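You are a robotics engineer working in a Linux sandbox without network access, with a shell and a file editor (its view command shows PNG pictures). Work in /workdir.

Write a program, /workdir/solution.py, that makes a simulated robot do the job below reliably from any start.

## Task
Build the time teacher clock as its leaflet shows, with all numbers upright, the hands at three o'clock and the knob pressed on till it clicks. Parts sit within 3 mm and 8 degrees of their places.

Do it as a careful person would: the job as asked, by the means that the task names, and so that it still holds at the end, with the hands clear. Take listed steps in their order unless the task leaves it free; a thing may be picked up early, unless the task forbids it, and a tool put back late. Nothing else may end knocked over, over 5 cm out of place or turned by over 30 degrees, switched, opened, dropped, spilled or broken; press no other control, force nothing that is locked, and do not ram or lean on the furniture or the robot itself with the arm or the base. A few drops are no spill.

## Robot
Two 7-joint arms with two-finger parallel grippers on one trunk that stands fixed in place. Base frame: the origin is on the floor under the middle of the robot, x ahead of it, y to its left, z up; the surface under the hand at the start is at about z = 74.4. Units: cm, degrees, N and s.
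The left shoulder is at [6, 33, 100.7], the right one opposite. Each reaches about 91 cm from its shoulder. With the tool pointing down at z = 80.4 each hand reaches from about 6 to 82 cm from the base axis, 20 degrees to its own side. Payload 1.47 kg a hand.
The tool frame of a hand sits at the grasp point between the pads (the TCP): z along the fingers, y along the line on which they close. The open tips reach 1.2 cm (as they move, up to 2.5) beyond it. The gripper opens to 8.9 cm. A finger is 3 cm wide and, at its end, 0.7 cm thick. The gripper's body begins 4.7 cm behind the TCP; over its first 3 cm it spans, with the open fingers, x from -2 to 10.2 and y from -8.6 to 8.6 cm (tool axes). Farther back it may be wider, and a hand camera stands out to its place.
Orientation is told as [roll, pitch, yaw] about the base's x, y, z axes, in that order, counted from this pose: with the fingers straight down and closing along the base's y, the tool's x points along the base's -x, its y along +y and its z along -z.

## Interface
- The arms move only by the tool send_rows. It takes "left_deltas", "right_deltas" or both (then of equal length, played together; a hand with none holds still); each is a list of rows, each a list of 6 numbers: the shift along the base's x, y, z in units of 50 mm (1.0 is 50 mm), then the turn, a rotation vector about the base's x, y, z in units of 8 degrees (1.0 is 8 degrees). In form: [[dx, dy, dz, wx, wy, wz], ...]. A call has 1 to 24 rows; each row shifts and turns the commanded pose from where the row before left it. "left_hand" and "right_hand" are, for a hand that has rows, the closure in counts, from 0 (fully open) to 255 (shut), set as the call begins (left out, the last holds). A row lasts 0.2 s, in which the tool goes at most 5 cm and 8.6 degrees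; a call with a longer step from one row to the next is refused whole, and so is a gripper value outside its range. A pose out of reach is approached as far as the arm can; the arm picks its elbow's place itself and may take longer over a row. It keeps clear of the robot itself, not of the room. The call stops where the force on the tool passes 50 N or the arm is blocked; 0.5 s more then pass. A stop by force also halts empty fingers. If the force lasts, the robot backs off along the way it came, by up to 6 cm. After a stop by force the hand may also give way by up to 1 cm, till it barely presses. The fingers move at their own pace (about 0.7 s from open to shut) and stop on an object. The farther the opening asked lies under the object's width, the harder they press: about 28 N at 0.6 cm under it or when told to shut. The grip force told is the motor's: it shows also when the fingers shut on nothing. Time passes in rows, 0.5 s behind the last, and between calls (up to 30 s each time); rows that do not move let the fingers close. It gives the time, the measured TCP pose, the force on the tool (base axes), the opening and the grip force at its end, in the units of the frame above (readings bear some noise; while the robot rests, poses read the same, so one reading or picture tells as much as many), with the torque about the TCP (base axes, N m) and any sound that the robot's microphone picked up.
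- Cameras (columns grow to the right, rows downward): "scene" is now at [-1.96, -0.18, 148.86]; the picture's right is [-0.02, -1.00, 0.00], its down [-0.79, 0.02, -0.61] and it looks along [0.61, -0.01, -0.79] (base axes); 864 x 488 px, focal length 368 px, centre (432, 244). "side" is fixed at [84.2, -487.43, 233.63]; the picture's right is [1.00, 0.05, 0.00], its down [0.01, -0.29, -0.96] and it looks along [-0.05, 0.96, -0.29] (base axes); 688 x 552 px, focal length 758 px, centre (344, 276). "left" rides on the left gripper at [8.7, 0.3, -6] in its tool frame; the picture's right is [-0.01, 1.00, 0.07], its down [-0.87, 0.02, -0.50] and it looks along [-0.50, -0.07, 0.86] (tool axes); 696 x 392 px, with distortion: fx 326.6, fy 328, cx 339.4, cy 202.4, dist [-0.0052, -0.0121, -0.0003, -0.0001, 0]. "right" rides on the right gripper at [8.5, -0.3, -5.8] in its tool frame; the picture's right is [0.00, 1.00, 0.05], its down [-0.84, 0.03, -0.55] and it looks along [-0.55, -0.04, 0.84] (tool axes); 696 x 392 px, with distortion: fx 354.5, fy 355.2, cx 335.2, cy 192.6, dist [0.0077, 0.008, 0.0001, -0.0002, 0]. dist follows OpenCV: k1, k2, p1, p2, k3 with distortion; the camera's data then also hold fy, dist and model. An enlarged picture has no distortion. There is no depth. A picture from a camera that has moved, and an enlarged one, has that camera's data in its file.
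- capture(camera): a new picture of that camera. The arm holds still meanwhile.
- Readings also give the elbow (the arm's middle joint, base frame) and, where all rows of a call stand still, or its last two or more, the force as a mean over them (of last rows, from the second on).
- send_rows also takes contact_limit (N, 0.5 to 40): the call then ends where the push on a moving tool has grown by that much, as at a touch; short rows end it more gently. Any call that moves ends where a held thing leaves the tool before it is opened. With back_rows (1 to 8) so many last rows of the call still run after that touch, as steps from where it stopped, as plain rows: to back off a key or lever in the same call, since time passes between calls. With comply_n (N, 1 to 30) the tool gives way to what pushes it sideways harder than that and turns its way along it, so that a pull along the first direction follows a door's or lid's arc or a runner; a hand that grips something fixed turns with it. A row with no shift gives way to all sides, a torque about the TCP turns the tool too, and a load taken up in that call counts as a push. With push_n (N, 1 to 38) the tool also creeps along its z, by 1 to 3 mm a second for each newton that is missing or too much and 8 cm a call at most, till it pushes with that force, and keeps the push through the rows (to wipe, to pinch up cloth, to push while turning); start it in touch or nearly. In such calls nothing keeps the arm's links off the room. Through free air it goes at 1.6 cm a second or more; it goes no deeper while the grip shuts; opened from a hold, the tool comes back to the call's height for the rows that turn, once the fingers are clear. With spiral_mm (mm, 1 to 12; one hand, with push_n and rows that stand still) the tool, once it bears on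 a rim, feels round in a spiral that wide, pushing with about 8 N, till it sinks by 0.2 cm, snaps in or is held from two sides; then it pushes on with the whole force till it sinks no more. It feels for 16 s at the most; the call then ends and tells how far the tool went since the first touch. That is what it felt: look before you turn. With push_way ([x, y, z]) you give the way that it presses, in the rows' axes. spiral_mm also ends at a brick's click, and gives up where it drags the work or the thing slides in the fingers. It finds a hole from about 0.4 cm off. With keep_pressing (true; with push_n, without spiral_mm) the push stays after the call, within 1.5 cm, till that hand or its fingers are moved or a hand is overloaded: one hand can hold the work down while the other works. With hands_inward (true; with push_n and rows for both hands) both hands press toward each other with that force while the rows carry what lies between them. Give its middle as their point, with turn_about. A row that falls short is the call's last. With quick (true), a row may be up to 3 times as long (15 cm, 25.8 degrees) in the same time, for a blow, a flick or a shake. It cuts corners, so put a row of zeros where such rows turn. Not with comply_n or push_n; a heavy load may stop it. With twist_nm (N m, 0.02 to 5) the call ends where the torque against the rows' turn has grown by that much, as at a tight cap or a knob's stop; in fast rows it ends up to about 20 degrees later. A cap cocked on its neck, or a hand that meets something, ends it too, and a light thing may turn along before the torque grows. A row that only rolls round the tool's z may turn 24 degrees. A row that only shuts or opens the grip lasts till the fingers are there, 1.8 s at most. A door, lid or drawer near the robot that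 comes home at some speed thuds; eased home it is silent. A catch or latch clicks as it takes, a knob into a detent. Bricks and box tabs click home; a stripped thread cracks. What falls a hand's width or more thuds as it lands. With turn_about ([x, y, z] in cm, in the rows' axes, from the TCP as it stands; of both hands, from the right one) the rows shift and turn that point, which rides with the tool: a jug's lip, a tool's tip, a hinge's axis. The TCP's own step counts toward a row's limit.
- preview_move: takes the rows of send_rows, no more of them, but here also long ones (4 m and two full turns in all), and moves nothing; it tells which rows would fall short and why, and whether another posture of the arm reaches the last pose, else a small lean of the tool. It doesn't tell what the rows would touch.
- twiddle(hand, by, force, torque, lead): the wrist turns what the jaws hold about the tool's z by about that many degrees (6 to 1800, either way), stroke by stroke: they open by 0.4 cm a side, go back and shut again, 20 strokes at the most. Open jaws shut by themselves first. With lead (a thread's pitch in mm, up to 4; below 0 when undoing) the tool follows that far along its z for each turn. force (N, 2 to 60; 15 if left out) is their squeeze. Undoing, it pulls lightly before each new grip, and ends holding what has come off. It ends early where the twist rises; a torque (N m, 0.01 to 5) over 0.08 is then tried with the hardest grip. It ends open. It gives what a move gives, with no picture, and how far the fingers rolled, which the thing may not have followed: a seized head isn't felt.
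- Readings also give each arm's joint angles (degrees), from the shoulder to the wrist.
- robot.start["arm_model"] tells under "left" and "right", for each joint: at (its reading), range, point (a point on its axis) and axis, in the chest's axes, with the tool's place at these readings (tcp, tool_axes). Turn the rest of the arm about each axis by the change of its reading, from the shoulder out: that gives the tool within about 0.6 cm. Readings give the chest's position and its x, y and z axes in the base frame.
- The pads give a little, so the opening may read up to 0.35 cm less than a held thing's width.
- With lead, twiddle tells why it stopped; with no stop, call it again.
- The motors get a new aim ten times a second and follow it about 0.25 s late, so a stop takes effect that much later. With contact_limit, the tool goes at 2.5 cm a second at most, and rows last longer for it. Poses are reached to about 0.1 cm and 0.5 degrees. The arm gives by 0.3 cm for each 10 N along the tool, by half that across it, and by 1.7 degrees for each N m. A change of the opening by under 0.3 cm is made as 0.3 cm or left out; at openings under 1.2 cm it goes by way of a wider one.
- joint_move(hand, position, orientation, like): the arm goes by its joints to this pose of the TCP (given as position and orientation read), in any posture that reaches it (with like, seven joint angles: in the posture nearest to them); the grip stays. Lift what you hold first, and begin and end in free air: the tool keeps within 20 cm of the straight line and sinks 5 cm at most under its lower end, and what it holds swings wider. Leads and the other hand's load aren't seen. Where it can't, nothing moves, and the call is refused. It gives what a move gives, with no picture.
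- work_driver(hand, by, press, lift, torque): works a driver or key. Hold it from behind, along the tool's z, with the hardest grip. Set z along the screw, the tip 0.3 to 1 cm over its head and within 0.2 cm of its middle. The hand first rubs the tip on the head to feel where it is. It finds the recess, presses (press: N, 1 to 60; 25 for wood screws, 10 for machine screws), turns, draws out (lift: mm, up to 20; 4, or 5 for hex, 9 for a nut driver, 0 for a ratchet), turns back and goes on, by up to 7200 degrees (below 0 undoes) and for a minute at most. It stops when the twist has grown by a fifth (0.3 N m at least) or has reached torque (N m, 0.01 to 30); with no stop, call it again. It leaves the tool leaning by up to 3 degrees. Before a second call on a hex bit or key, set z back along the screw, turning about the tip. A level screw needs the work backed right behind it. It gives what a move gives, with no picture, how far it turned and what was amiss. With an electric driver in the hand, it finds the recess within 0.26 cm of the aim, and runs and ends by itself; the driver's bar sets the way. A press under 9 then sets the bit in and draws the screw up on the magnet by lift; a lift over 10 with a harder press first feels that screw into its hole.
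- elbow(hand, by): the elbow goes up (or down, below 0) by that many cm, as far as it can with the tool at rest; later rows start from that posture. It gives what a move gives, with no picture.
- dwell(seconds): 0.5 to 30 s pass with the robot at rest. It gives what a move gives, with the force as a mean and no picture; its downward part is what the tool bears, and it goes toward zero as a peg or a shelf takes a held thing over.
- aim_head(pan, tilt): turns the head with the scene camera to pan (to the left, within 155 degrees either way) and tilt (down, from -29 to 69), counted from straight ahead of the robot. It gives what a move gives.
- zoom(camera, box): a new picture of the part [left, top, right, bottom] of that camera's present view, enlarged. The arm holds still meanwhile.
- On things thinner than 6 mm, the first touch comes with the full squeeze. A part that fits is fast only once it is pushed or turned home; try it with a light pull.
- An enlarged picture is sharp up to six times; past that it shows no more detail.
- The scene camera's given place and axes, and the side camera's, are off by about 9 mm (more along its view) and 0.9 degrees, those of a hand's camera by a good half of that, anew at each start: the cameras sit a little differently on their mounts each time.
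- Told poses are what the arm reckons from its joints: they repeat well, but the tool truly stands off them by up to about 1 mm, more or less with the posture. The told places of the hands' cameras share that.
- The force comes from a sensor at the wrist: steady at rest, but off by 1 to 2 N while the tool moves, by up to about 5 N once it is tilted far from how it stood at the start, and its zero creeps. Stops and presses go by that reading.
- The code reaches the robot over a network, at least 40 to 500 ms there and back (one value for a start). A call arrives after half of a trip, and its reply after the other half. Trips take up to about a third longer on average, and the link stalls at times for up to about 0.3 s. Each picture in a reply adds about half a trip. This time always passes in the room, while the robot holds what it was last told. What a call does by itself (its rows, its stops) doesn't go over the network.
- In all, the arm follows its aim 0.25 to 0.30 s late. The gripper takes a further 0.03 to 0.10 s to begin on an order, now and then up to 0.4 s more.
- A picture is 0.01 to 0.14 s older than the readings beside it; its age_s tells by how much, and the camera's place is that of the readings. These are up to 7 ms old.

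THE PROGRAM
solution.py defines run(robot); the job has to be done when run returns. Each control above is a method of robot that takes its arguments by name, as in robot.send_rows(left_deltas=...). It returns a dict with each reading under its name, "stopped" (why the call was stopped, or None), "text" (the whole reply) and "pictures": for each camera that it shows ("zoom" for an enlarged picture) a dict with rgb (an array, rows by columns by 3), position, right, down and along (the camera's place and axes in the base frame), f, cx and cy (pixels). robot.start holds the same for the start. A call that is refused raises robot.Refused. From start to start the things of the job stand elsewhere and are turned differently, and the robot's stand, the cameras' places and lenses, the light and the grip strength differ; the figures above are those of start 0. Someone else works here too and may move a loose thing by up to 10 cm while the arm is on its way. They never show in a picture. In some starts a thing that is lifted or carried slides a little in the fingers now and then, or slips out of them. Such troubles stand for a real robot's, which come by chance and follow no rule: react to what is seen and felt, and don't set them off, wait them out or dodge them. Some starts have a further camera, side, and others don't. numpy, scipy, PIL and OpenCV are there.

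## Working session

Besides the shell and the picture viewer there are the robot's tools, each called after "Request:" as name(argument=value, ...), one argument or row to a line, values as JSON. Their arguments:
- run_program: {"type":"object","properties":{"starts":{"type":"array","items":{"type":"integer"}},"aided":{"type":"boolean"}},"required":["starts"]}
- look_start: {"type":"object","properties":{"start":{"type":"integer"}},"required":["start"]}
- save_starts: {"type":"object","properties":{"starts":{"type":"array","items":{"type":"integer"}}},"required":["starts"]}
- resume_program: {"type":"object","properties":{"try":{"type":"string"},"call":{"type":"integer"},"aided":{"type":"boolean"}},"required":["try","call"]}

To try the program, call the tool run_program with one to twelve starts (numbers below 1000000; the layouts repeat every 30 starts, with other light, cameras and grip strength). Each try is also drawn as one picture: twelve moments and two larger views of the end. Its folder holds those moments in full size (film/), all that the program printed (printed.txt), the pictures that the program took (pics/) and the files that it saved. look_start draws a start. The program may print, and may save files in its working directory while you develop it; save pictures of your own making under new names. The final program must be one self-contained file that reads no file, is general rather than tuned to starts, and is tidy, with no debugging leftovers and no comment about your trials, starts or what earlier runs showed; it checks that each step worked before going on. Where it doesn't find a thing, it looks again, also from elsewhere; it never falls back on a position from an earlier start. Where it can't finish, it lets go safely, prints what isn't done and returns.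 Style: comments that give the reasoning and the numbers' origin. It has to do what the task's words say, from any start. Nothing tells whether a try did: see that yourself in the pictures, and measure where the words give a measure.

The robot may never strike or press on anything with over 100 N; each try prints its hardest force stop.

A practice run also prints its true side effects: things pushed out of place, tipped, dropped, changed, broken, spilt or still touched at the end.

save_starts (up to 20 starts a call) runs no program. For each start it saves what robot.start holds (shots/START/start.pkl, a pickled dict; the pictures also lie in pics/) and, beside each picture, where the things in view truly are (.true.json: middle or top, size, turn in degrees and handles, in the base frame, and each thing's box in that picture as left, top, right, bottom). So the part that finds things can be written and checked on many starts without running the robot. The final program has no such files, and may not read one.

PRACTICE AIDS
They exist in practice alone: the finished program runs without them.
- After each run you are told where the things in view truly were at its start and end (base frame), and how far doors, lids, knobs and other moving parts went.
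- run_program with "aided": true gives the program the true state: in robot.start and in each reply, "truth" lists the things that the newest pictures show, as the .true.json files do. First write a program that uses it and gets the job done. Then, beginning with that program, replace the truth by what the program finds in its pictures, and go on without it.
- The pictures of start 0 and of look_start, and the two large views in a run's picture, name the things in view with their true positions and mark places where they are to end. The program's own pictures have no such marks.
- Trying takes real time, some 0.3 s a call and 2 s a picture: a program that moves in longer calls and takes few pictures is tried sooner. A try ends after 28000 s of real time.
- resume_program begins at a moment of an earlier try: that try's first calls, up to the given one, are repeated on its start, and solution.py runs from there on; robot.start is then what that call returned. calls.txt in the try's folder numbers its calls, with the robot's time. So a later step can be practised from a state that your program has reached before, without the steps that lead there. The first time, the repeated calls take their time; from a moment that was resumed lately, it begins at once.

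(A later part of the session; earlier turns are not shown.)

```bash
cd /workdir && for s in 49 36; do echo == $s; grep -E "^X|examine|  grip|  look |thud" runs/020_start$s/trace.txt | sed 's/array//g; s/  */ /g; s/ hand//' | cut -c1-170; done
```

```text
== 49
XPLAN short 0 right 57 -44 79
 look 0.98 [-0. -0.04 0.33]
 grip 2.37 2.4 28.1
 examine short [ 52. -27. 79.3] 0.92 (([ 54.24, -23.81, 75.89]), 90, -138)
 examine short [ 54.6 -24.2 75.9] 0.91 (([ 54.23, -23.81, 75.9 ]), 91, -134)
XSEEN (([ 54.2, -23.8, 75.9]), 91) [([53.3, -25.3, 75.7], -138.0, 90)]
XPLAN short 91 right 0 57 42
 look 0.97 [0.01 0. 0.25]
 grip 2.53 2.59 27.9
 examine short [ 55. -24. 77.3] 0.87 (([ 54.59, -25.02, 74.72]), 2, -83)
XSEEN (([ 54.6, -25. , 74.7]), 0) [([56.2, -24.9, 75.2], -83.0, 0)]
XPLAN short 0 left 57 -44 79
 look 0.92 [ 0.02 -0.06 -0.25]
 grip 2.37 2.4 27.7
 examine short [34. 0. 79.4] 0.88 (([38.74, -1.56, 74.74]), 7, 62)
 examine short [38.8 -1.6 75.2] 0.91 (([38.75, -1.47, 75.72]), 179, -118)
XSEEN (([38.8, -1.5, 75.7]), 179) [([37.2, -0.7, 75.2], -118.0, 180)]
XPLAN short 179 right 57 -44 78
 look 1.0 [-0.01 -0.02 -0.12]
 grip 2.23 2.4 27.8
 examine short [37. 3. 79.1] 0.84 (([37.53, 5.29, 75.63]), 174, 24)
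 examine short [37.5 5.3 75.1] 0.89 (([37.53, 5.31, 74.68]), 1, -156)
XSEEN (([37.5, 5.3, 74.7]), 0) [([38.2, 3.8, 75.2], -156.0, 0)]
XPLAN short 0 right 57 -44 79
 look 0.98 [-0.08 0.11 -0.14]
 grip 2.37 2.39 27.8
 examine short [37. 3. 79.4] 0.9 (([35.82, 8.2 , 75.66]), 178, -6)
 examine short [35.8 8.2 75.2] 0.91 (([35.83, 8.21, 75.66]), 179, -6)
XSEEN (([35.8, 8.2, 75.7]), 179) [([35.6, 6.5, 75.2], -6.0, 180)]
XPLAN long 0 right 57 -50 73
 look 0.99 [-0.01 0.02 0.09]
 grip 2.23 2.39 28.2
 examine long [43. 18. 81.] 0.81 (([42.88, 21.97, 75.7 ]), 176, -1)
 examine long [42.9 22. 75.2] 0.82 (([42.87, 21.95, 75.75]), 176, -1)
XSEEN (([42.9, 21.9, 75.7]), 176) [([42.8, 19.2, 75.1], 0.0, 176)]
XPLAN long 176 left 57 -50 69
 look 0.9 [-0.01 -0. 0.07]
 grip 2.37 2.4 28.3
 examine long [40. 21. 81.2] 0.86 (([44.79, 19. , 75.67]), 167, -117)
 examine long [44.9 19.1 75.2] 0.79 (([44.81, 19.06, 74.68]), 1, 63)
XSEEN (([44.8, 19.1, 74.7]), 0) [([42.2, 20.3, 75.2], 63.0, 0)]
XPLAN long 0 right 57 -50 73
 look 0.99 [-0.09 0.05 0.14]
 grip 2.21 2.4 28.2
 examine long [43. 18. 80.9] 0.85 (([37.46, 17.86, 75.7 ]), 174, 61)
 examine long [37.5 17.9 75.2] 0.76 (([37.49, 17.88, 75.73]), 176, 61)
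XSEEN (([37.5, 17.9, 75.7]), 176) [([39.8, 16.5, 75.1], 61.0, 176)]
XPLAN long 176 right 57 -50 69
 look 1.0 [-0.07 0.07 0.16]
 grip 2.23 2.39 28.0
 examine long [37. 21. 80.9] 0.91 (([41.34, 20.98, 75.84]), 90, 15)
 examine long [41.2 21.4 75.8] 0.92 (([41.33, 21. , 75.86]), 89, 31)
XSEEN (([41.3, 21. , 75.9]), 89) [([38.5, 20.5, 75.7], 20.0, 90)]
XPLAN long 89 left 30 -44 33
 look 0.79 [ 0.03 -0.01 -0.04]
 grip 0.99 2.58 17.5
XTROUBLE Trouble("the left arm did not arrive (stopped in row 2 (left): the force on the tool changed by as much as was asked; the commanded pose now lies on the row's li
 examine short [35.7 8.3 75.3] 0.91 (([35.84, 8.21, 75.63]), 179, -6)
 examine long [34.5 22.7 76.8] 0.88 (([34.94, 23.42, 75.86]), 90, 155)
== 36
XPLAN short 0 left 0 0 180
 look 0.86 [-0.06 -0.02 -0.21]
 grip 2.36 2.39 28.0
 examine short [49. 27. 74.4] 0.89 (([49.06, 26.88, 73.88]), 1, -3)
XSEEN (([49.1, 26.9, 73.9]), 0) [([49.2, 28.6, 74.4], -3.0, 0)]
XPLAN short 0 left 57 -44 79
 look 0.98 [-0.01 0.02 -0.08]
 grip 2.36 2.39 28.3
 examine short [46. 27. 78.5] 0.88 (([48.98, 22.94, 74.89]), 179, -137)
 examine short [49. 22.9 74.4] 0.88 (([48.97, 22.92, 74.89]), 179, -137)
XSEEN (([49. , 22.9, 74.9]), 179) [([47.8, 24.2, 74.4], -137.0, 180)]
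XPLAN short 179 right 57 -44 78
 look 1.0 [ 0.03 -0.01 -0.11]
 grip 2.4 2.41 27.8
 examine short [31. 6. 78.5] 0.9 (([33.96, 9.54, 73.9 ]), 2, 137)
 examine short [34. 9.6 74.4] 0.94 (([33.97, 9.54, 73.9 ]), 2, 137)
XSEEN (([34. , 9.5, 73.9]), 0) [([32.8, 8.3, 74.4], 137.0, 0)]
XPLAN short 0 left 57 -44 79
 look 0.98 [ 0.04 -0.01 0.14]
 grip 2.36 2.39 27.7
 examine short [31. 6. 78.5] 0.93 (([29.1 , 5.04, 75.06]), 91, -139)
 examine short [29.5 4.7 75.1] 0.9 (([29.1 , 5.05, 75.06]), 90, -132)
XSEEN (([29.1, 5. , 75.1]), 90) [([30.6, 5.9, 74.8], -134.0, 90)]
XPLAN short 90 right 57 -30 35
 look 0.63 [ 0.07 -0.03 -0.98]
XTROUBLE Trouble("the right arm did not arrive (stopped in row 1 (right): the force on the tool changed by as much as was asked; the commanded pose now lies on the row's 
 examine short [30.9 6.6 75.9] 0.94 (([29.14, 4.97, 75.06]), 90, -133)
XPLAN long 0 right 57 -50 73
 look 0.96 [ 0.13 -0.08 0.18]
 grip 2.24 2.4 28.2
 examine long [ 46. -42. 79.9] 0.76 (([ 50.75, -41.86, 75. ]), 175, -126)
 examine long [ 50.8 -41.9 74.5] 0.83 (([ 50.75, -41.86, 74.96]), 176, -126)
XSEEN (([ 50.7, -41.9, 75. ]), 176) [([48.5, -40.2, 74.2], -126.0, 176)]
XPLAN long 176 right 57 -50 69
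 look 0.99 [ 0. -0. 0.17]
 grip 2.24 2.43 28.0
 examine long [ 49. -42. 79.9] 0.8 (([ 52.63, -43.39, 74.91]), 174, -132)
 examine long [ 52.7 -43.4 74.4] 0.92 (([ 52.64, -43.39, 73.92]), 0, 48)
XSEEN (([ 52.6, -43.4, 73.9]), 0) [([50.6, -41.5, 74.4], 48.0, 0)]
XPLAN long 0 right 57 -50 73
 look 0.97 [ 0.04 -0.05 0.19]
 grip 2.24 2.39 27.8
 examine long [ 49. -42. 80.3] 0.77 (([ 51.78, -43.4 , 75. ]), 176, -140)
 examine long [ 51.8 -43.4 74.5] 0.81 (([ 51.76, -43.4 , 74.96]), 176, -140)
XSEEN (([ 51.8, -43.4, 75. ]), 176) [([50.0, -41.3, 74.2], -140.0, 176)]
XPLAN long 176 right 57 -50 69
 look 0.99 [ 0. -0.02 -0.02]
 grip 2.32 2.41 27.8
 examine long [ 49. -42. 80.4] 0.8 (([ 50.27, -47.14, 74.97]), 176, -152)
 examine long [ 50.3 -47.2 74.5] 0.79 (([ 50.25, -47.13, 74.96]), 176, -152)
XSEEN (([ 50.2, -47.1, 75. ]), 176) [([48.9, -44.7, 74.2], -152.0, 176)]
XPLAN long 176 right 57 -50 69
 look 0.99 [-0.02 -0.02 -0.1 ]
 grip 2.36 2.41 27.3
 examine long [ 49. -45. 80.4] 0.85 (([ 53.97, -46.47, 74.9 ]), 173, -113)
 examine long [ 54. -46.4 74.4] 0.83 (([ 54.01, -46.43, 73.92]), 0, 66)
XSEEN (([ 54. , -46.4, 73.9]), 0) [([51.4, -45.4, 74.4], 66.0, 0)]
```

```bash
cd /workdir; ls; ls src dev; wc -l src/*; cat build.py; cat ed.py
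```

```text
build.py
data
dev
ed.py
pics
runs
shots
solution.py
src
src_v1
src_v2
src_v3
start0
tr.sh
dev:
base0.py
debug_tail.py
lib.py
m0.py
m1.py
m2.py
m3.py
m4.py
mont.py
p0.py
pic.py
show.py
stitch.py
sum.py
t1.py
t2.py
t3.py
t4.py
t5.py
t6.py
t_close.py
t_col.py
t_col2.py
t_jaw.py
t_plan.py
t_sv.py
t_tmp.py
x1.py
x2.py

src:
10_geometry.py
20_parts_head.py
21_numerals.py
22_parts.py
30_vision.py
40_face.py
50_robot.py
60_plan.py
70_job.py
90_main.py
  132 src/10_geometry.py
   16 src/20_parts_head.py
   41 src/21_numerals.py
  151 src/22_parts.py
  296 src/30_vision.py
  177 src/40_face.py
  254 src/50_robot.py
  285 src/60_plan.py
  552 src/70_job.py
   14 src/90_main.py
 1918 total
import glob,sys,re
s=''.join(open(f).read() for f in sorted(glob.glob('/workdir/src/*.py')))
if 'final' in sys.argv: s=''.join(l for l in s.splitlines(True) if '#DBG' not in l)
else:
    s+=open('/workdir/dev/debug_tail.py').read()
    for x in sys.argv[1:]: s+=open(x).read()
open('/workdir/solution.py','w').write(s);compile(s,'solution.py','exec');print(len(s.splitlines()),'lines')
def sub(f,*pairs):
    import glob
    f=glob.glob(f'/workdir/src/{f}*')[0];s=open(f).read()
    for a,b in zip(pairs[::2],pairs[1::2]):
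        try:
            if isinstance(a,tuple):
                i=s.index(a[0]);j=s.index(a[1],i+1) if a[1] else len(s);s=s[:i]+b+s[j:]
            else:
                s.index(a);s=s.replace(a,b)
        except ValueError: print('NOT FOUND',repr(a)[:150])
    open(f,'w').write(s)
```

```bash
cd /workdir; cp -r src src_v4; cat src/70*.py | head -520
```

```text
# --------------------------------------------------------------------------
# The job
# --------------------------------------------------------------------------

class Builder:
    def __init__(self, robot):
        self.link = Link(robot)
        self.head = Head(self.link)
        self.arms = [Arm(self.link, side) for side in ("left", "right")]
        self.table = None
        self.last_trouble = np.zeros(3)     # where a hand was when its work broke off

    # ---- Looking ----

    def first_look(self, attempt):
        """Finds the face and the room, and brings all three cameras to agree on them."""
        self.link.call("aim_head", pan=(0, -8, 8)[attempt % 3], tilt=(50, 54)[attempt % 2])
        self.head.mount = np.eye(4)
        wide = self.head.glance()
        middle = wooden_disc(wide, 74.4 + FACE_THICKNESS)    # the top's height, give or take 1 cm
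        close = self.head.study(wide, middle + at_height(regular(12, FACE_RADIUS + 2), 0))
        rough = face_by_pockets(close, pose(middle), np.arange(0, 360, 1.5), {}, 2.5)
        ticks = face_by_ticks(close, rough, (3, 3, 3, 1, 1, 10))
        if ticks is None:
            raise Trouble("the clock face's ticks are not in sight")
        self.head.gains *= white_balance(wide, ticks.pose)
        # The face lies level, so a tilt that it seems to have is the camera's.
        face = levelled(ticks.pose)
        self.settle_head(wide, ticks.pose, face)
        faces = []
        for arm in self.arms:
            self.calibrate(arm)
            self.park(arm)
            faces.append(self.table.face)
        level = np.mean([face[2, 3] for face in faces])
        for arm, face in zip(self.arms, faces):
            arm.rise += face[2, 3] - level
        self.settle_head(wide, ticks.pose, raised(face, level - face[2, 3]))

    def settle_head(self, wide, seen, face):
        """Corrects the scene camera's place so that it sees the face where that is."""
        camera = face @ inverse(seen) @ wide.camera
        self.head.mount = inverse(wide.camera) @ camera
        self.table = Table(Room(wide.seen_from(camera), face), face)

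    def viewpoints(self, arm, point, away, count, all_round=False):
        """Poses from which the hand camera sees a point from `away` cm.

        They differ as much as can be in how the hand is turned, or else in the camera's place.
        """
        outward, choice = bearing(point - arm.shoulder), []
        for roll, lean in itertools.product(range(-150, 151, 30), (-5, 15, 35, 55)):
            turned = tool_pose((0, 0, 0), outward + roll, lean)
            aim = apply(turned @ arm.lens.camera, (0, 0, away))
            # The point is seen off the picture's middle, which tells a turn from a shift.
            for offset in (3 * heading(outward + 2 * roll + 6 * lean), -5 * heading(outward)):
                tool = pose(point + offset - aim) @ turned
                if (arm.strain(tool) < 0.7 and self.table.room_to_spare(arm, tool) > 3.5
                        and (lean < 50 or norm(point - arm.shoulder) > 76)):
                    choice.append(tool)
                    break

        def unlike(a, b):
            if all_round:
                return norm(apply(a - b, arm.lens.eye))
            return norm([wrap(facing_of(a) - facing_of(b)), 3 * (lean_of(a) - lean_of(b))])

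        chosen = choice[:1]
        while len(chosen) < min(count, len(choice)):
            chosen.append(max(choice, key=lambda tool: min(unlike(tool, T) for T in chosen)))
        return sorted(chosen, key=lambda T: abs(arm.roll(T) - arm.roll(arm.tool)))

    def calibrate(self, arm):
        """Finds how the camera sits on the hand from very different views of the ticks."""
        shots, face = [], self.table.face
        for tool in self.viewpoints(arm, face[:3, 3], 24, 6):
            self.travel(arm, tool)
            view = arm.look()
            for height in (0, 0.8, -0.8, 1.6, -1.6, 2.4, -2.4):
                rough = face_by_pockets(view, raised(face, height), np.arange(-4.5, 5, 1.5), {}, 4)
                ticks = face_by_ticks(view, rough, (3, 3, 3, 1, 1, 10))
                if ticks is not None and len(ticks.points) > 30:
                    break
            trace(" cal", round(arm.roll(tool)), round(lean_of(tool)), height, ticks and len(ticks.points))  #DBG
            if ticks is not None:
                shots.append((view, ticks))
                face = levelled(ticks.pose)
        if len(shots) < 4:
            raise Trouble(f"the {arm.side} camera does not make out the face")

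        def misfit(x):
            mount, T = pose(x[:3], x[3:6]), face @ pose(x[6:9], (0, 0, x[9]))
            errors = [view.seen_from(view.camera @ mount).project(apply(T, ticks.points)) - ticks.pixels
                      for view, ticks in shots]
            return np.r_[np.vstack(errors).ravel(), 2 * x[:6]]

        fit = least_squares(misfit, np.zeros(10))
        trace(" calibrated", arm.side, fit.x.round(3), fit.fun.std().round(2))  #DBG
        if fit.fun.std() > 1.5:     # pixels; about 0.3 unless the face was moved meanwhile
            raise Trouble("the views of the face disagree")
        arm.mount = arm.mount @ pose(fit.x[:3], fit.x[3:6])
        arm.gains *= np.median([white_balance(view, ticks.pose) for view, ticks in shots], axis=0)
        self.table.face = face @ pose(fit.x[6:9], (0, 0, fit.x[9]))
        trace(" face", self.table.face[:3, 3].round(3), round(yaw_of(self.table.face), 2))  #DBG

    def follow_face(self, view):
        """Brings the face's pose up to date; False if it has gone far from where it was."""
        table, slack = self.table, (1, 1, 0.1, 0.02, 0.02, 5)
        ticks = face_by_ticks(view, table.face, slack)
        if ticks is None:   # the ticks repeat every 30 degrees, so they only follow small turns
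            rough = face_by_pockets(view, table.face, np.arange(-9, 10, 1.5), table.fitted, 2)
            ticks = face_by_ticks(view, rough, slack)
        if ticks is not None:
            trace("  face", len(ticks.points), change(table.face, ticks.pose).round(2)[[0, 1, 2, 5]])  #DBG
            table.face = levelled(ticks.pose)
        return ticks is not None

    def study_face(self):
        """Finds the face with the scene camera, wherever it is now, and returns the close view."""
        table, wide = self.table, self.head.glance()
        around = at_height(regular(12, FACE_RADIUS + 2), 0)
        view = self.head.study(wide, table.face[:3, 3] + around)
        if not self.follow_face(view):
            middle = wooden_disc(wide, table.face[2, 3])
            view = self.head.study(wide, middle + around)
            table.face = face_by_pockets(view, pose(middle), np.arange(0, 360, 1.5), table.fitted, 3)
            if not self.follow_face(view):
                raise Trouble("the clock face's ticks are not in sight")
            # Blocks hide their pockets, but their numerals tell the hours apart even better.
            table.face = max((table.face @ spin(30 * hour) for hour in range(12)), key=lambda T: sum(
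                match([view], part.visible, T @ part.home).score for part in table.fitted))
        return view

    def note(self, part, T, tolerance=0.25):
        """Books a part that was seen at T as fitted or as loose."""
        table = self.table
        table.forget(part)
        off = inverse(table.face @ part.home) @ T
        # Shift, height, tilt and turn. The pin centres what is on it, and what misses the pin
        # lies 1.6 cm off. Till the knob is pressed it stands high, and a blade may droop.
        limits = {"block": (tolerance, tolerance, 6, 6), "hand": (0.5, 0.5, 15, 181),
                  "knob": (0.4, 1.0, 10, 181)}[part.kind]
        seated = (np.abs([norm(off[:2, 3]), off[2, 3], tilt_of(off), yaw_of(off)]) < limits).all()
        if seated:
            table.fitted[part] = part.home @ spin(yaw_of(off) * (part.kind == "hand"))
        else:
            table.loose[part] = levelled(T) if tilt_of(T) < 6 else T

    def confirm(self, part, views, tolerance=0.25):
        """Whether these views show the part in its seat; if so, it is booked as fitted."""
        table, slack = self.table, LYING if len(views) == 1 else TUMBLED
        home = table.face @ part.home
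        seen = match(views, part.visible, home, slack)
        if part.kind == "hand" and seen.score < SURE:
            seen = max(match(views, part.visible, home @ spin(turn), slack)
                       for turn in range(0, 360, 8))
        trace("  confirm", part.name, round(seen.score, 2), change(home, seen.pose).round(2)[[0, 1, 5]])  #DBG
        keep("home", part, views[-1], seen.pose)  #DBG
        table.forget(part)
        if seen.score > 0.5:
            self.note(part, seen.pose, tolerance)
        table.loose.pop(part, None)
        return part in table.fitted

    def examine(self, part, point, radius):
        """Looks from all sides for a part that may lie in any way; True if it is found."""
        table = self.table
        table.forget(part)
        arm, tools = max(((arm, self.viewpoints(arm, point, 21, 4, True)) for arm in self.arms),
                         key=lambda way: 100 * len(way[1]) - norm(point - way[0].shoulder))
        views = []
        for tool in tools:
            self.travel(arm, tool)
            arm.jaws(6)
            views.append(arm.look())
            keep("exam", part, views[-1], pose(point))  #DBG
        if any(self.follow_face(view) for view in views) and self.confirm(part, views):
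            return True
        ground, best = np.r_[point[:2], table.room.z], Sighting(None, 0.0)
        heights = np.arange(0.5, CARRY_HEIGHT, 0.3)
        for middle in patches(views, part, ground, radius, heights, table.unclaimed(part))[:4]:
            best = max(best, any_way_up(views, part, middle))
            if best.score > SURE:
                break
        trace("  examine", part.name, point.round(1), round(best.score, 2), best.pose is not None and (best.pose[:3, 3].round(2), round(tilt_of(best.pose)), round(yaw_of(best.pose))))  #DBG
        if best.score < 0.25:
            return False
        middle = apply(best.pose, part.middle)
        if radius > 3 and norm(middle - point) > 3:     # it was at the rim of these views
            return self.examine(part, middle, 3)
        blank = part.kind == "block" and not any(part.marks_show(best.pose, v.eye) for v in views)
        if best.score > (0.36 if blank else 0.5):
            self.note(part, best.pose)
            keep("found", part, views[-1], best.pose)  #DBG
        return part in table.places()

    def hunt(self, part, view):
        """Searches for a part that does not stand upright in the open."""
        table, room = self.table, self.table.room
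        # The height that is tried lies between the table and the face: it may be on either.
        marks = patches([view], part, np.r_[room.top.mean(0), room.z], 70, [2], table.unclaimed(part))
        marks.sort(key=lambda middle: -any_way_up([view], part, middle).score)
        sweep = [spot for spot in level_grid((52, 0, room.z + 1), 54, 18).reshape(-1, 3)
                 if room.margin(spot) > 0]
        sweep.sort(key=lambda spot: norm(spot - self.last_trouble))
        any(self.examine(part, point, radius) for point, radius in
            [(mark, 3) for mark in marks[:2]] + [(spot, 11) for spot in sweep])

    def check_face(self):
        """Finds the face anew, and looks whether the fitted parts are still in their seats."""
        table = self.table
        view, seats = self.study_face(), dict(table.fitted)
        doubted = [part for part in PARTS if part in seats and not self.confirm(part, [view], 0.35)]
        for part in doubted[::-1]:  # it may only be hidden, as a hand is behind the knob
            self.examine(part, apply(table.face @ part.home, part.middle), 4)
            # Nothing comes off the pin past a part above it, or once the knob has clicked.
            capped = self.clicked() or set(PARTS[PARTS.index(part):]) & set(table.fitted)
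            if part.kind != "block" and part not in table.fitted and capped:
                self.note(part, table.face @ seats[part])

    def survey(self):
        """Finds every part that is not fitted anew."""
        table, room = self.table, self.table.room
        before, table.loose = table.loose, {}
        # Strong paints go first and are then ruled out for the others; the plain knob goes last.
        wanted = sorted((part for part in PARTS if part not in table.fitted),
                        key=lambda part: (part is KNOB, -norm(tint(part.paint))))
        if not wanted:
            return
        self.clear_away()
        view = self.head.study(self.head.glance(), at_height(room.top, room.z))
        for part in wanted:
            seen = find(view, part, np.r_[room.top.mean(0), room.z], 70, table.unclaimed(part, True))
            trace(" survey", part.name, seen.pose[:3, 3].round(1), round(yaw_of(seen.pose)), round(seen.score, 2))  #DBG
            foot = view.on_level(view.project(seen.pose[:3, 3]), table.face[2, 3])
            if seen.score > SURE and norm(foot - table.face[:3, 3]) > FACE_RADIUS:
                table.loose[part] = levelled(seen.pose)
        for part in wanted:
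            # A hand or the knob that has moved may have turned over, which only shows close by.
            if part.kind != "block" and part in table.loose and part in before:
                shift = norm(before[part][:3, 3] - table.loose[part][:3, 3])
                if shift > 0.8 or tilt_of(before[part]) > 1:
                    self.examine(part, apply(table.loose[part], part.middle), 3)
            if part not in table.places():
                self.hunt(part, view)

    def look_for(self, part, arm):
        """Brings a loose part's pose up to date from the hand that hovers over it."""
        expected, view = self.table.loose[part], arm.look()
        seen, upright = match([view], part, expected), tilt_of(expected) < 1
        for radius in (3, 13):
            if upright and seen.score < 0.8:
                seen = max(seen, find(view, part, expected[:3, 3], radius, self.table.unclaimed(part)))
        if upright:
            seen = right_way_round(view, part, seen)
        trace("  look", round(seen.score, 2), change(expected, seen.pose).round(2)[[0, 1, 5]])  #DBG
        keep("pick", part, view, seen.pose)  #DBG
        if seen.score < (SURE if upright else 0.2):
            raise Trouble(f"the {part.name} is not where it was")
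        if upright and part is KNOB:            # it is round
            seen.pose[:3, :3] = expected[:3, :3]
        self.table.loose[part] = seen.pose
        return seen.pose

    def in_jaws(self, hold, held, view):
        """The held part's pose in the tool's frame, as this view shows it."""
        tool, part = hold.arm.tool, hold.part
        # The jaws centre a part and square a block up; only a hand can turn, on its round hub.
        # One view can hardly tell a sinking from a shift or a pitch. Weight only makes a part
        # sink, so the other two are only believed where they fit much better.
        turn, facing = 5 if part.kind == "hand" else 0.1, facing_of(tool)
        seen = max(match([view], part, raised(tool @ held, -sunk),
                         (0.01, 0.02, 0.3, 0.1, 0.1, turn), facing=facing) for sunk in (0, 0.4))
        pitched = match([view], part, seen.pose, (0.15, 0.02, 0.15, 0.1, 3, turn), facing=facing)
        if pitched.score > seen.score + 0.2:
            seen = pitched
        lv = spin(-facing_of(tool))  #DBG
        trace("  jaws", round(seen.score, 2), change(lv @ tool @ held, lv @ seen.pose).round(2))  #DBG
        keep("jaws", hold.part, view, seen.pose, tool=tool, held=held)  #DBG
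        if max(seen, pitched).score < 0.35:
            raise Trouble(f"the {part.name} has shifted in the jaws")
        return inverse(tool) @ seen.pose

    def look_at_face(self, arm, near, load):
        """Goes where the camera sees many ticks, close to the pose `near`; returns the view."""
        table, rated = self.table, []
        ticks = apply(table.face, at_height(regular(60, TICK_CIRCLE - 0.4), 0))
        least = min(2, table.room_to_spare(arm, near, load))
        for shift in level_grid(0, 9, 3).reshape(-1, 3):
            tool = pose(shift) @ near
            if arm.strain(tool) < np.inf and table.room_to_spare(arm, tool, load) >= least:
                rated.append((arm.sees(tool, ticks, load).sum(), norm(shift), tool))
        # Some 24 ticks give the pose well. The second try goes for as many as can be had.
        for enough in (24, 60) if rated else ():
            self.travel(arm, max(rated, key=lambda way: min(way[0], enough) - way[1])[2], load)
            view = arm.look()
            trace("  lookout", change(near, arm.tool)[:2].round(), arm.sees(arm.tool, ticks, load).sum())  #DBG
            if self.follow_face(view):
                return view
        raise Trouble("the face is not where it was")

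    # ---- Moving about ----

    def park(self, arm):
        if not arm.parked:
            if self.table is None:
                arm.jump(arm.rest)
            else:
                self.travel(arm, arm.rest)
            arm.parked = True

    def travel(self, arm, goal, load=np.empty((0, 3))):
        """Takes a hand that is already above the parts to another such pose."""
        if goal is not arm.rest:
            for other in self.arms:
                if other is not arm:
                    self.park(other)
        path = self.table.route(arm, np.array(arm.reading("joint angles")), goal, load)
        if path is None:
            raise Trouble(f"the {arm.side} arm has no free way")
        arm.parked = False
        for tool in path:
            arm.jump(tool)

    def clear_away(self):
        """Sets down whatever is held, and takes both arms out of the work and out of the view."""
        for arm in self.arms:
            if not arm.parked and self.table is not None:
                self.last_trouble, ground = arm.tool[:3, 3], self.table.room.z
                if arm.grips():
                    if not arm.pushed:
                        arm.approach(raised(arm.aim, ground + 2 - arm.aim[2, 3]), 0.2, contact_limit=4)
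                    arm.jaws(arm.gap + RELEASE_PLAY)
                arm.lift_to(ground + CARRY_HEIGHT + 3)
            self.park(arm)

    # ---- Handling the parts ----

    def pick(self, hold):
        """Lifts the part and returns its pose in the tool's frame; None if it has been moved."""
        table, arm, part = self.table, hold.arm, hold.part
        expected = table.loose[part]
        self.travel(arm, table.above(hold, expected))
        arm.jaws(hold.width + PICK_PLAY)
        T = self.look_for(part, arm)
        shift, turn = norm(change(expected, T).reshape(2, 3), axis=1)
        if shift > 1 or turn > 15 or table.effort(hold, T, PICK_PLAY) == np.inf:
            return None
        tool = T @ hold.grip
        arm.move(raised(tool, 3.5))
        if part.kind == "hand" and hold.exact:  # a hub is so low that the ground is found by touch
            arm.move(raised(tool, 0.5), contact_limit=5)
            arm.approach(raised(tool, -1), 0.1, contact_limit=3)
            trace("  touch", round(arm.tool[2, 3] - tool[2, 3], 2))  #DBG
            arm.move(raised(arm.aim, 0.25))
        else:
            arm.move(tool, contact_limit=5)
        arm.jaws(hold.width - (0.8 if hold.exact else 1.8))    # 0.6 under gives the full force
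        trace("  grip", arm.gap, round(hold.width, 2), arm.reading("finger_force"))  #DBG
        if not hold.firm():
            arm.jaws(max(arm.gap + RELEASE_PLAY, hold.width + PICK_PLAY))
            arm.lift_to(table.above(hold, T)[2, 3])
            self.look_for(part, arm)
            return None
        missed = apply(inverse(arm.tool), tool[:3, 3])
        arm.lift_to(table.above(hold, T)[2, 3])
        return pose(missed * (1, 0, 1)) @ inverse(hold.grip)

    def set_down(self, hold, held, spot):
        """Lowers the held part onto a spot till it touches, and lets go."""
        table, arm, tool = self.table, hold.arm, spot @ inverse(held)
        self.travel(arm, table.above(hold, spot), apply(held, hold.part.corners))
        arm.move(raised(tool, 1), contact_limit=5)
        arm.approach(raised(tool, -0.8), 0.1, contact_limit=3)
        arm.jaws(hold.width + (RELEASE_PLAY if hold.exact else PICK_PLAY))
        arm.lift_to(table.above(hold, spot)[2, 3])
        table.loose[hold.part] = spot
        if not hold.exact:
            self.examine(hold.part, apply(spot, hold.part.middle), 6)

    def feel_in(self, hold, tool, entry):
        """Lowers the held part from over its seat's entry; returns how far it has gone in."""
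        arm = hold.arm
        arm.move(raised(tool, entry + 0.5), contact_limit=6)
        idle = arm.reading("force")[2]
        arm.approach(raised(tool, -0.3), 0.12, contact_limit=6)
        trace("  sunk", change(tool, arm.tool).round(2), idle)  #DBG
        # What catches on the chamfer slips in when rubbed round. The push is light, since a part
        # creeps up the pads from about 8 N on.
        for radius in (0.12, 0.28):
            if arm.tool[2, 3] - tool[2, 3] > 0.2 + radius and hold.firm():
                arm.press(idle + 5, [(0, 0, 0), *at_height(regular(8, radius), 0), (0, 0, 0)])
                trace("  rubbed", change(tool, arm.tool).round(2), arm.reading("force"))  #DBG
        if not hold.firm():
            raise Trouble(f"the {hold.part.name} has slipped")
        return tool[2, 3] + entry - arm.tool[2, 3]

    def insert(self, hold, held, seat):
        """Puts the held part into its pocket or onto the pin, lets go and checks it."""
        table, arm, part = self.table, hold.arm, hold.part
        entry = (0 if part.kind == "block" else PIN_HEIGHT) - seat[2, 3]
        for _ in range(3):
            above = table.above(hold, table.face @ seat)
            view = self.look_at_face(arm, above, apply(held, part.corners))
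            held = self.in_jaws(hold, held, view)
            tool = table.face @ seat @ inverse(held)
            if norm(change(arm.aim, tool)[:2]) > 0.4:
                arm.move(raised(tool, above[2, 3] - tool[2, 3]))
            depth = self.feel_in(hold, tool, entry)
            if depth > (0.25 if part.kind == "block" else 0.5):     # past the chamfers
                break
            arm.lift_to(above[2, 3])
        else:
            raise Trouble(f"the {part.name} does not go in")
        arm.jaws(hold.width + RELEASE_PLAY)
        arm.lift_to(above[2, 3] + 1)
        view = arm.look()
        self.follow_face(view)
        # A part that was let go above its seat may have cocked, which one view can miss.
        if depth < entry - 0.3 or not self.confirm(part, [view]):
            self.examine(part, apply(table.face @ part.home, part.middle), 6)

    def fit(self, part):
        """Brings a part home, by way of other places if need be."""
        table = self.table
        for _ in range(8):
            if part not in table.loose:
                break
            move = table.plan(part, self.arms)
            hold = move.hold
            trace("  plan", hold.arm.side, "lean", round(lean_of(table.loose[hold.part] @ hold.grip)), "cost", round(move.cost, 2), "" if move.spot is None else move.spot[:2, 3].round(), "" if hold.exact else ("RESCUE", hold.part.name, round(tilt_of(move.spot))))  #DBG
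            held = self.pick(hold)
            try:
                if held is not None and move.seat is None:
                    self.set_down(hold, held, move.spot)
                elif held is not None:
                    self.insert(hold, held, move.seat)
            except Trouble:
                if hold.arm.grips():    # the place that it came from is known to be free
                    hold.arm.lift_to(table.above(hold, table.loose[hold.part])[2, 3])
                    self.set_down(hold, held, table.loose[hold.part])
                raise
        if part not in table.fitted:
            raise Trouble(f"the {part.name} has not come to its place")

    def set_hand(self, part):
        """Swings a hand that sits turned on the pin to its hour, between loose jaws."""
        table, home = self.table, self.table.face @ part.home
        turn = yaw_of(inverse(part.home) @ table.fitted[part])
        arc = [home @ spin(angle) for angle in np.linspace(turn, 0, 2 + int(abs(turn) / 8))]
        move = min(Move(hold.cost + max(table.effort(hold, T, PICK_PLAY) for T in arc), hold)
                   for hold in holds_of(part, self.arms, [part.by_the_blade]))
        if move.cost == np.inf:
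            raise Trouble(f"the fingers cannot swing the {part.name}")
        hold, arm = move.hold, move.hold.arm
        self.travel(arm, table.above(hold, arc[0]))
        arm.jaws(hold.width + PICK_PLAY)
        arm.move(arc[0] @ hold.grip, contact_limit=5)
        arm.jaws(hold.width + 0.1)
        arm.send([T @ hold.grip for T in arc[1:]], contact_limit=8)
        arm.jaws(hold.width + PICK_PLAY)
        arm.lift_to(table.above(hold, home)[2, 3] + 4)

    def set_hands(self):
        """Sees to it that the hands on the pin are well within the 8 degrees allowed."""
        table = self.table

        def astray(part):
            return part in table.fitted and abs(yaw_of(inverse(part.home) @ table.fitted[part])) > 4

        for part in HANDS * 4:      # one may drag the other along
            if astray(part):        # seen from one side only, a droop looks like a turn
                self.examine(part, apply(table.face @ part.home, part.middle), 3)
            if astray(part):
                trace("  SWING", part.name)  #DBG
                self.set_hand(part)
                self.clear_away()
                self.check_face()
        if any(map(astray, HANDS)):
            raise Trouble("the hands do not stay at three o'clock")

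    def clicked(self):
        return "snap" in self.link.sounds or "click" in self.link.sounds

    def press_knob(self):
        """Presses the knob with the shut fingertips, harder and harder till it clicks."""
        table = self.table
        top = apply(table.face @ KNOB.home, (0, 0, KNOB_HEIGHT))
        ways = [(arm, pinching(top, facing, lean, 0)) for arm in self.arms
                for facing in range(0, 360, 30) for lean in (0, 5, 10, 20)]
        arm, tool = min(ways, key=lambda way: (
            way[0].strain(raised(way[1], 3)) + lean_of(way[1]) / 5 + 0.3 * way[0].parked
            + max(0, 3 - table.room_to_spare(*way)) + norm(change(way[0].tool, way[1])) / 900))
        self.travel(arm, raised(tool, 3))
        arm.jaws(0)
        if not arm.approach(raised(tool, -0.6), 0.15, contact_limit=4)["stopped"]:
            raise Trouble("the knob is not on the pin")
        trace("  knob", change(tool, arm.tool).round(2))  #DBG
        # The arm springs sideways as it pushes; giving way keeps that load off the pin.
        for force in (12, 20, 28, 34, 38, 38):
            if not self.clicked():
                arm.press(force, np.zeros((5, 3)), comply_n=4)
                trace("  press", force, change(tool, arm.tool).round(2), arm.reading("force"), self.link.sounds)  #DBG
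        arm.lift_to(tool[2, 3] + 4)
        if not self.clicked():
            raise Trouble("the knob has not clicked")

    # ---- The leaflet's steps ----

    def next_step(self):
        """Does the first thing that is not done; False if there is none."""
        self.set_hands()
        missing = [part for part in PARTS if part not in self.table.fitted]
        if missing:
            trace(missing[0].name)  #DBG
            if missing[0] is KNOB and KNOB in self.table.loose:
                self.link.sounds = ""
            self.fit(missing[0])
        elif not self.clicked():
            self.press_knob()
```

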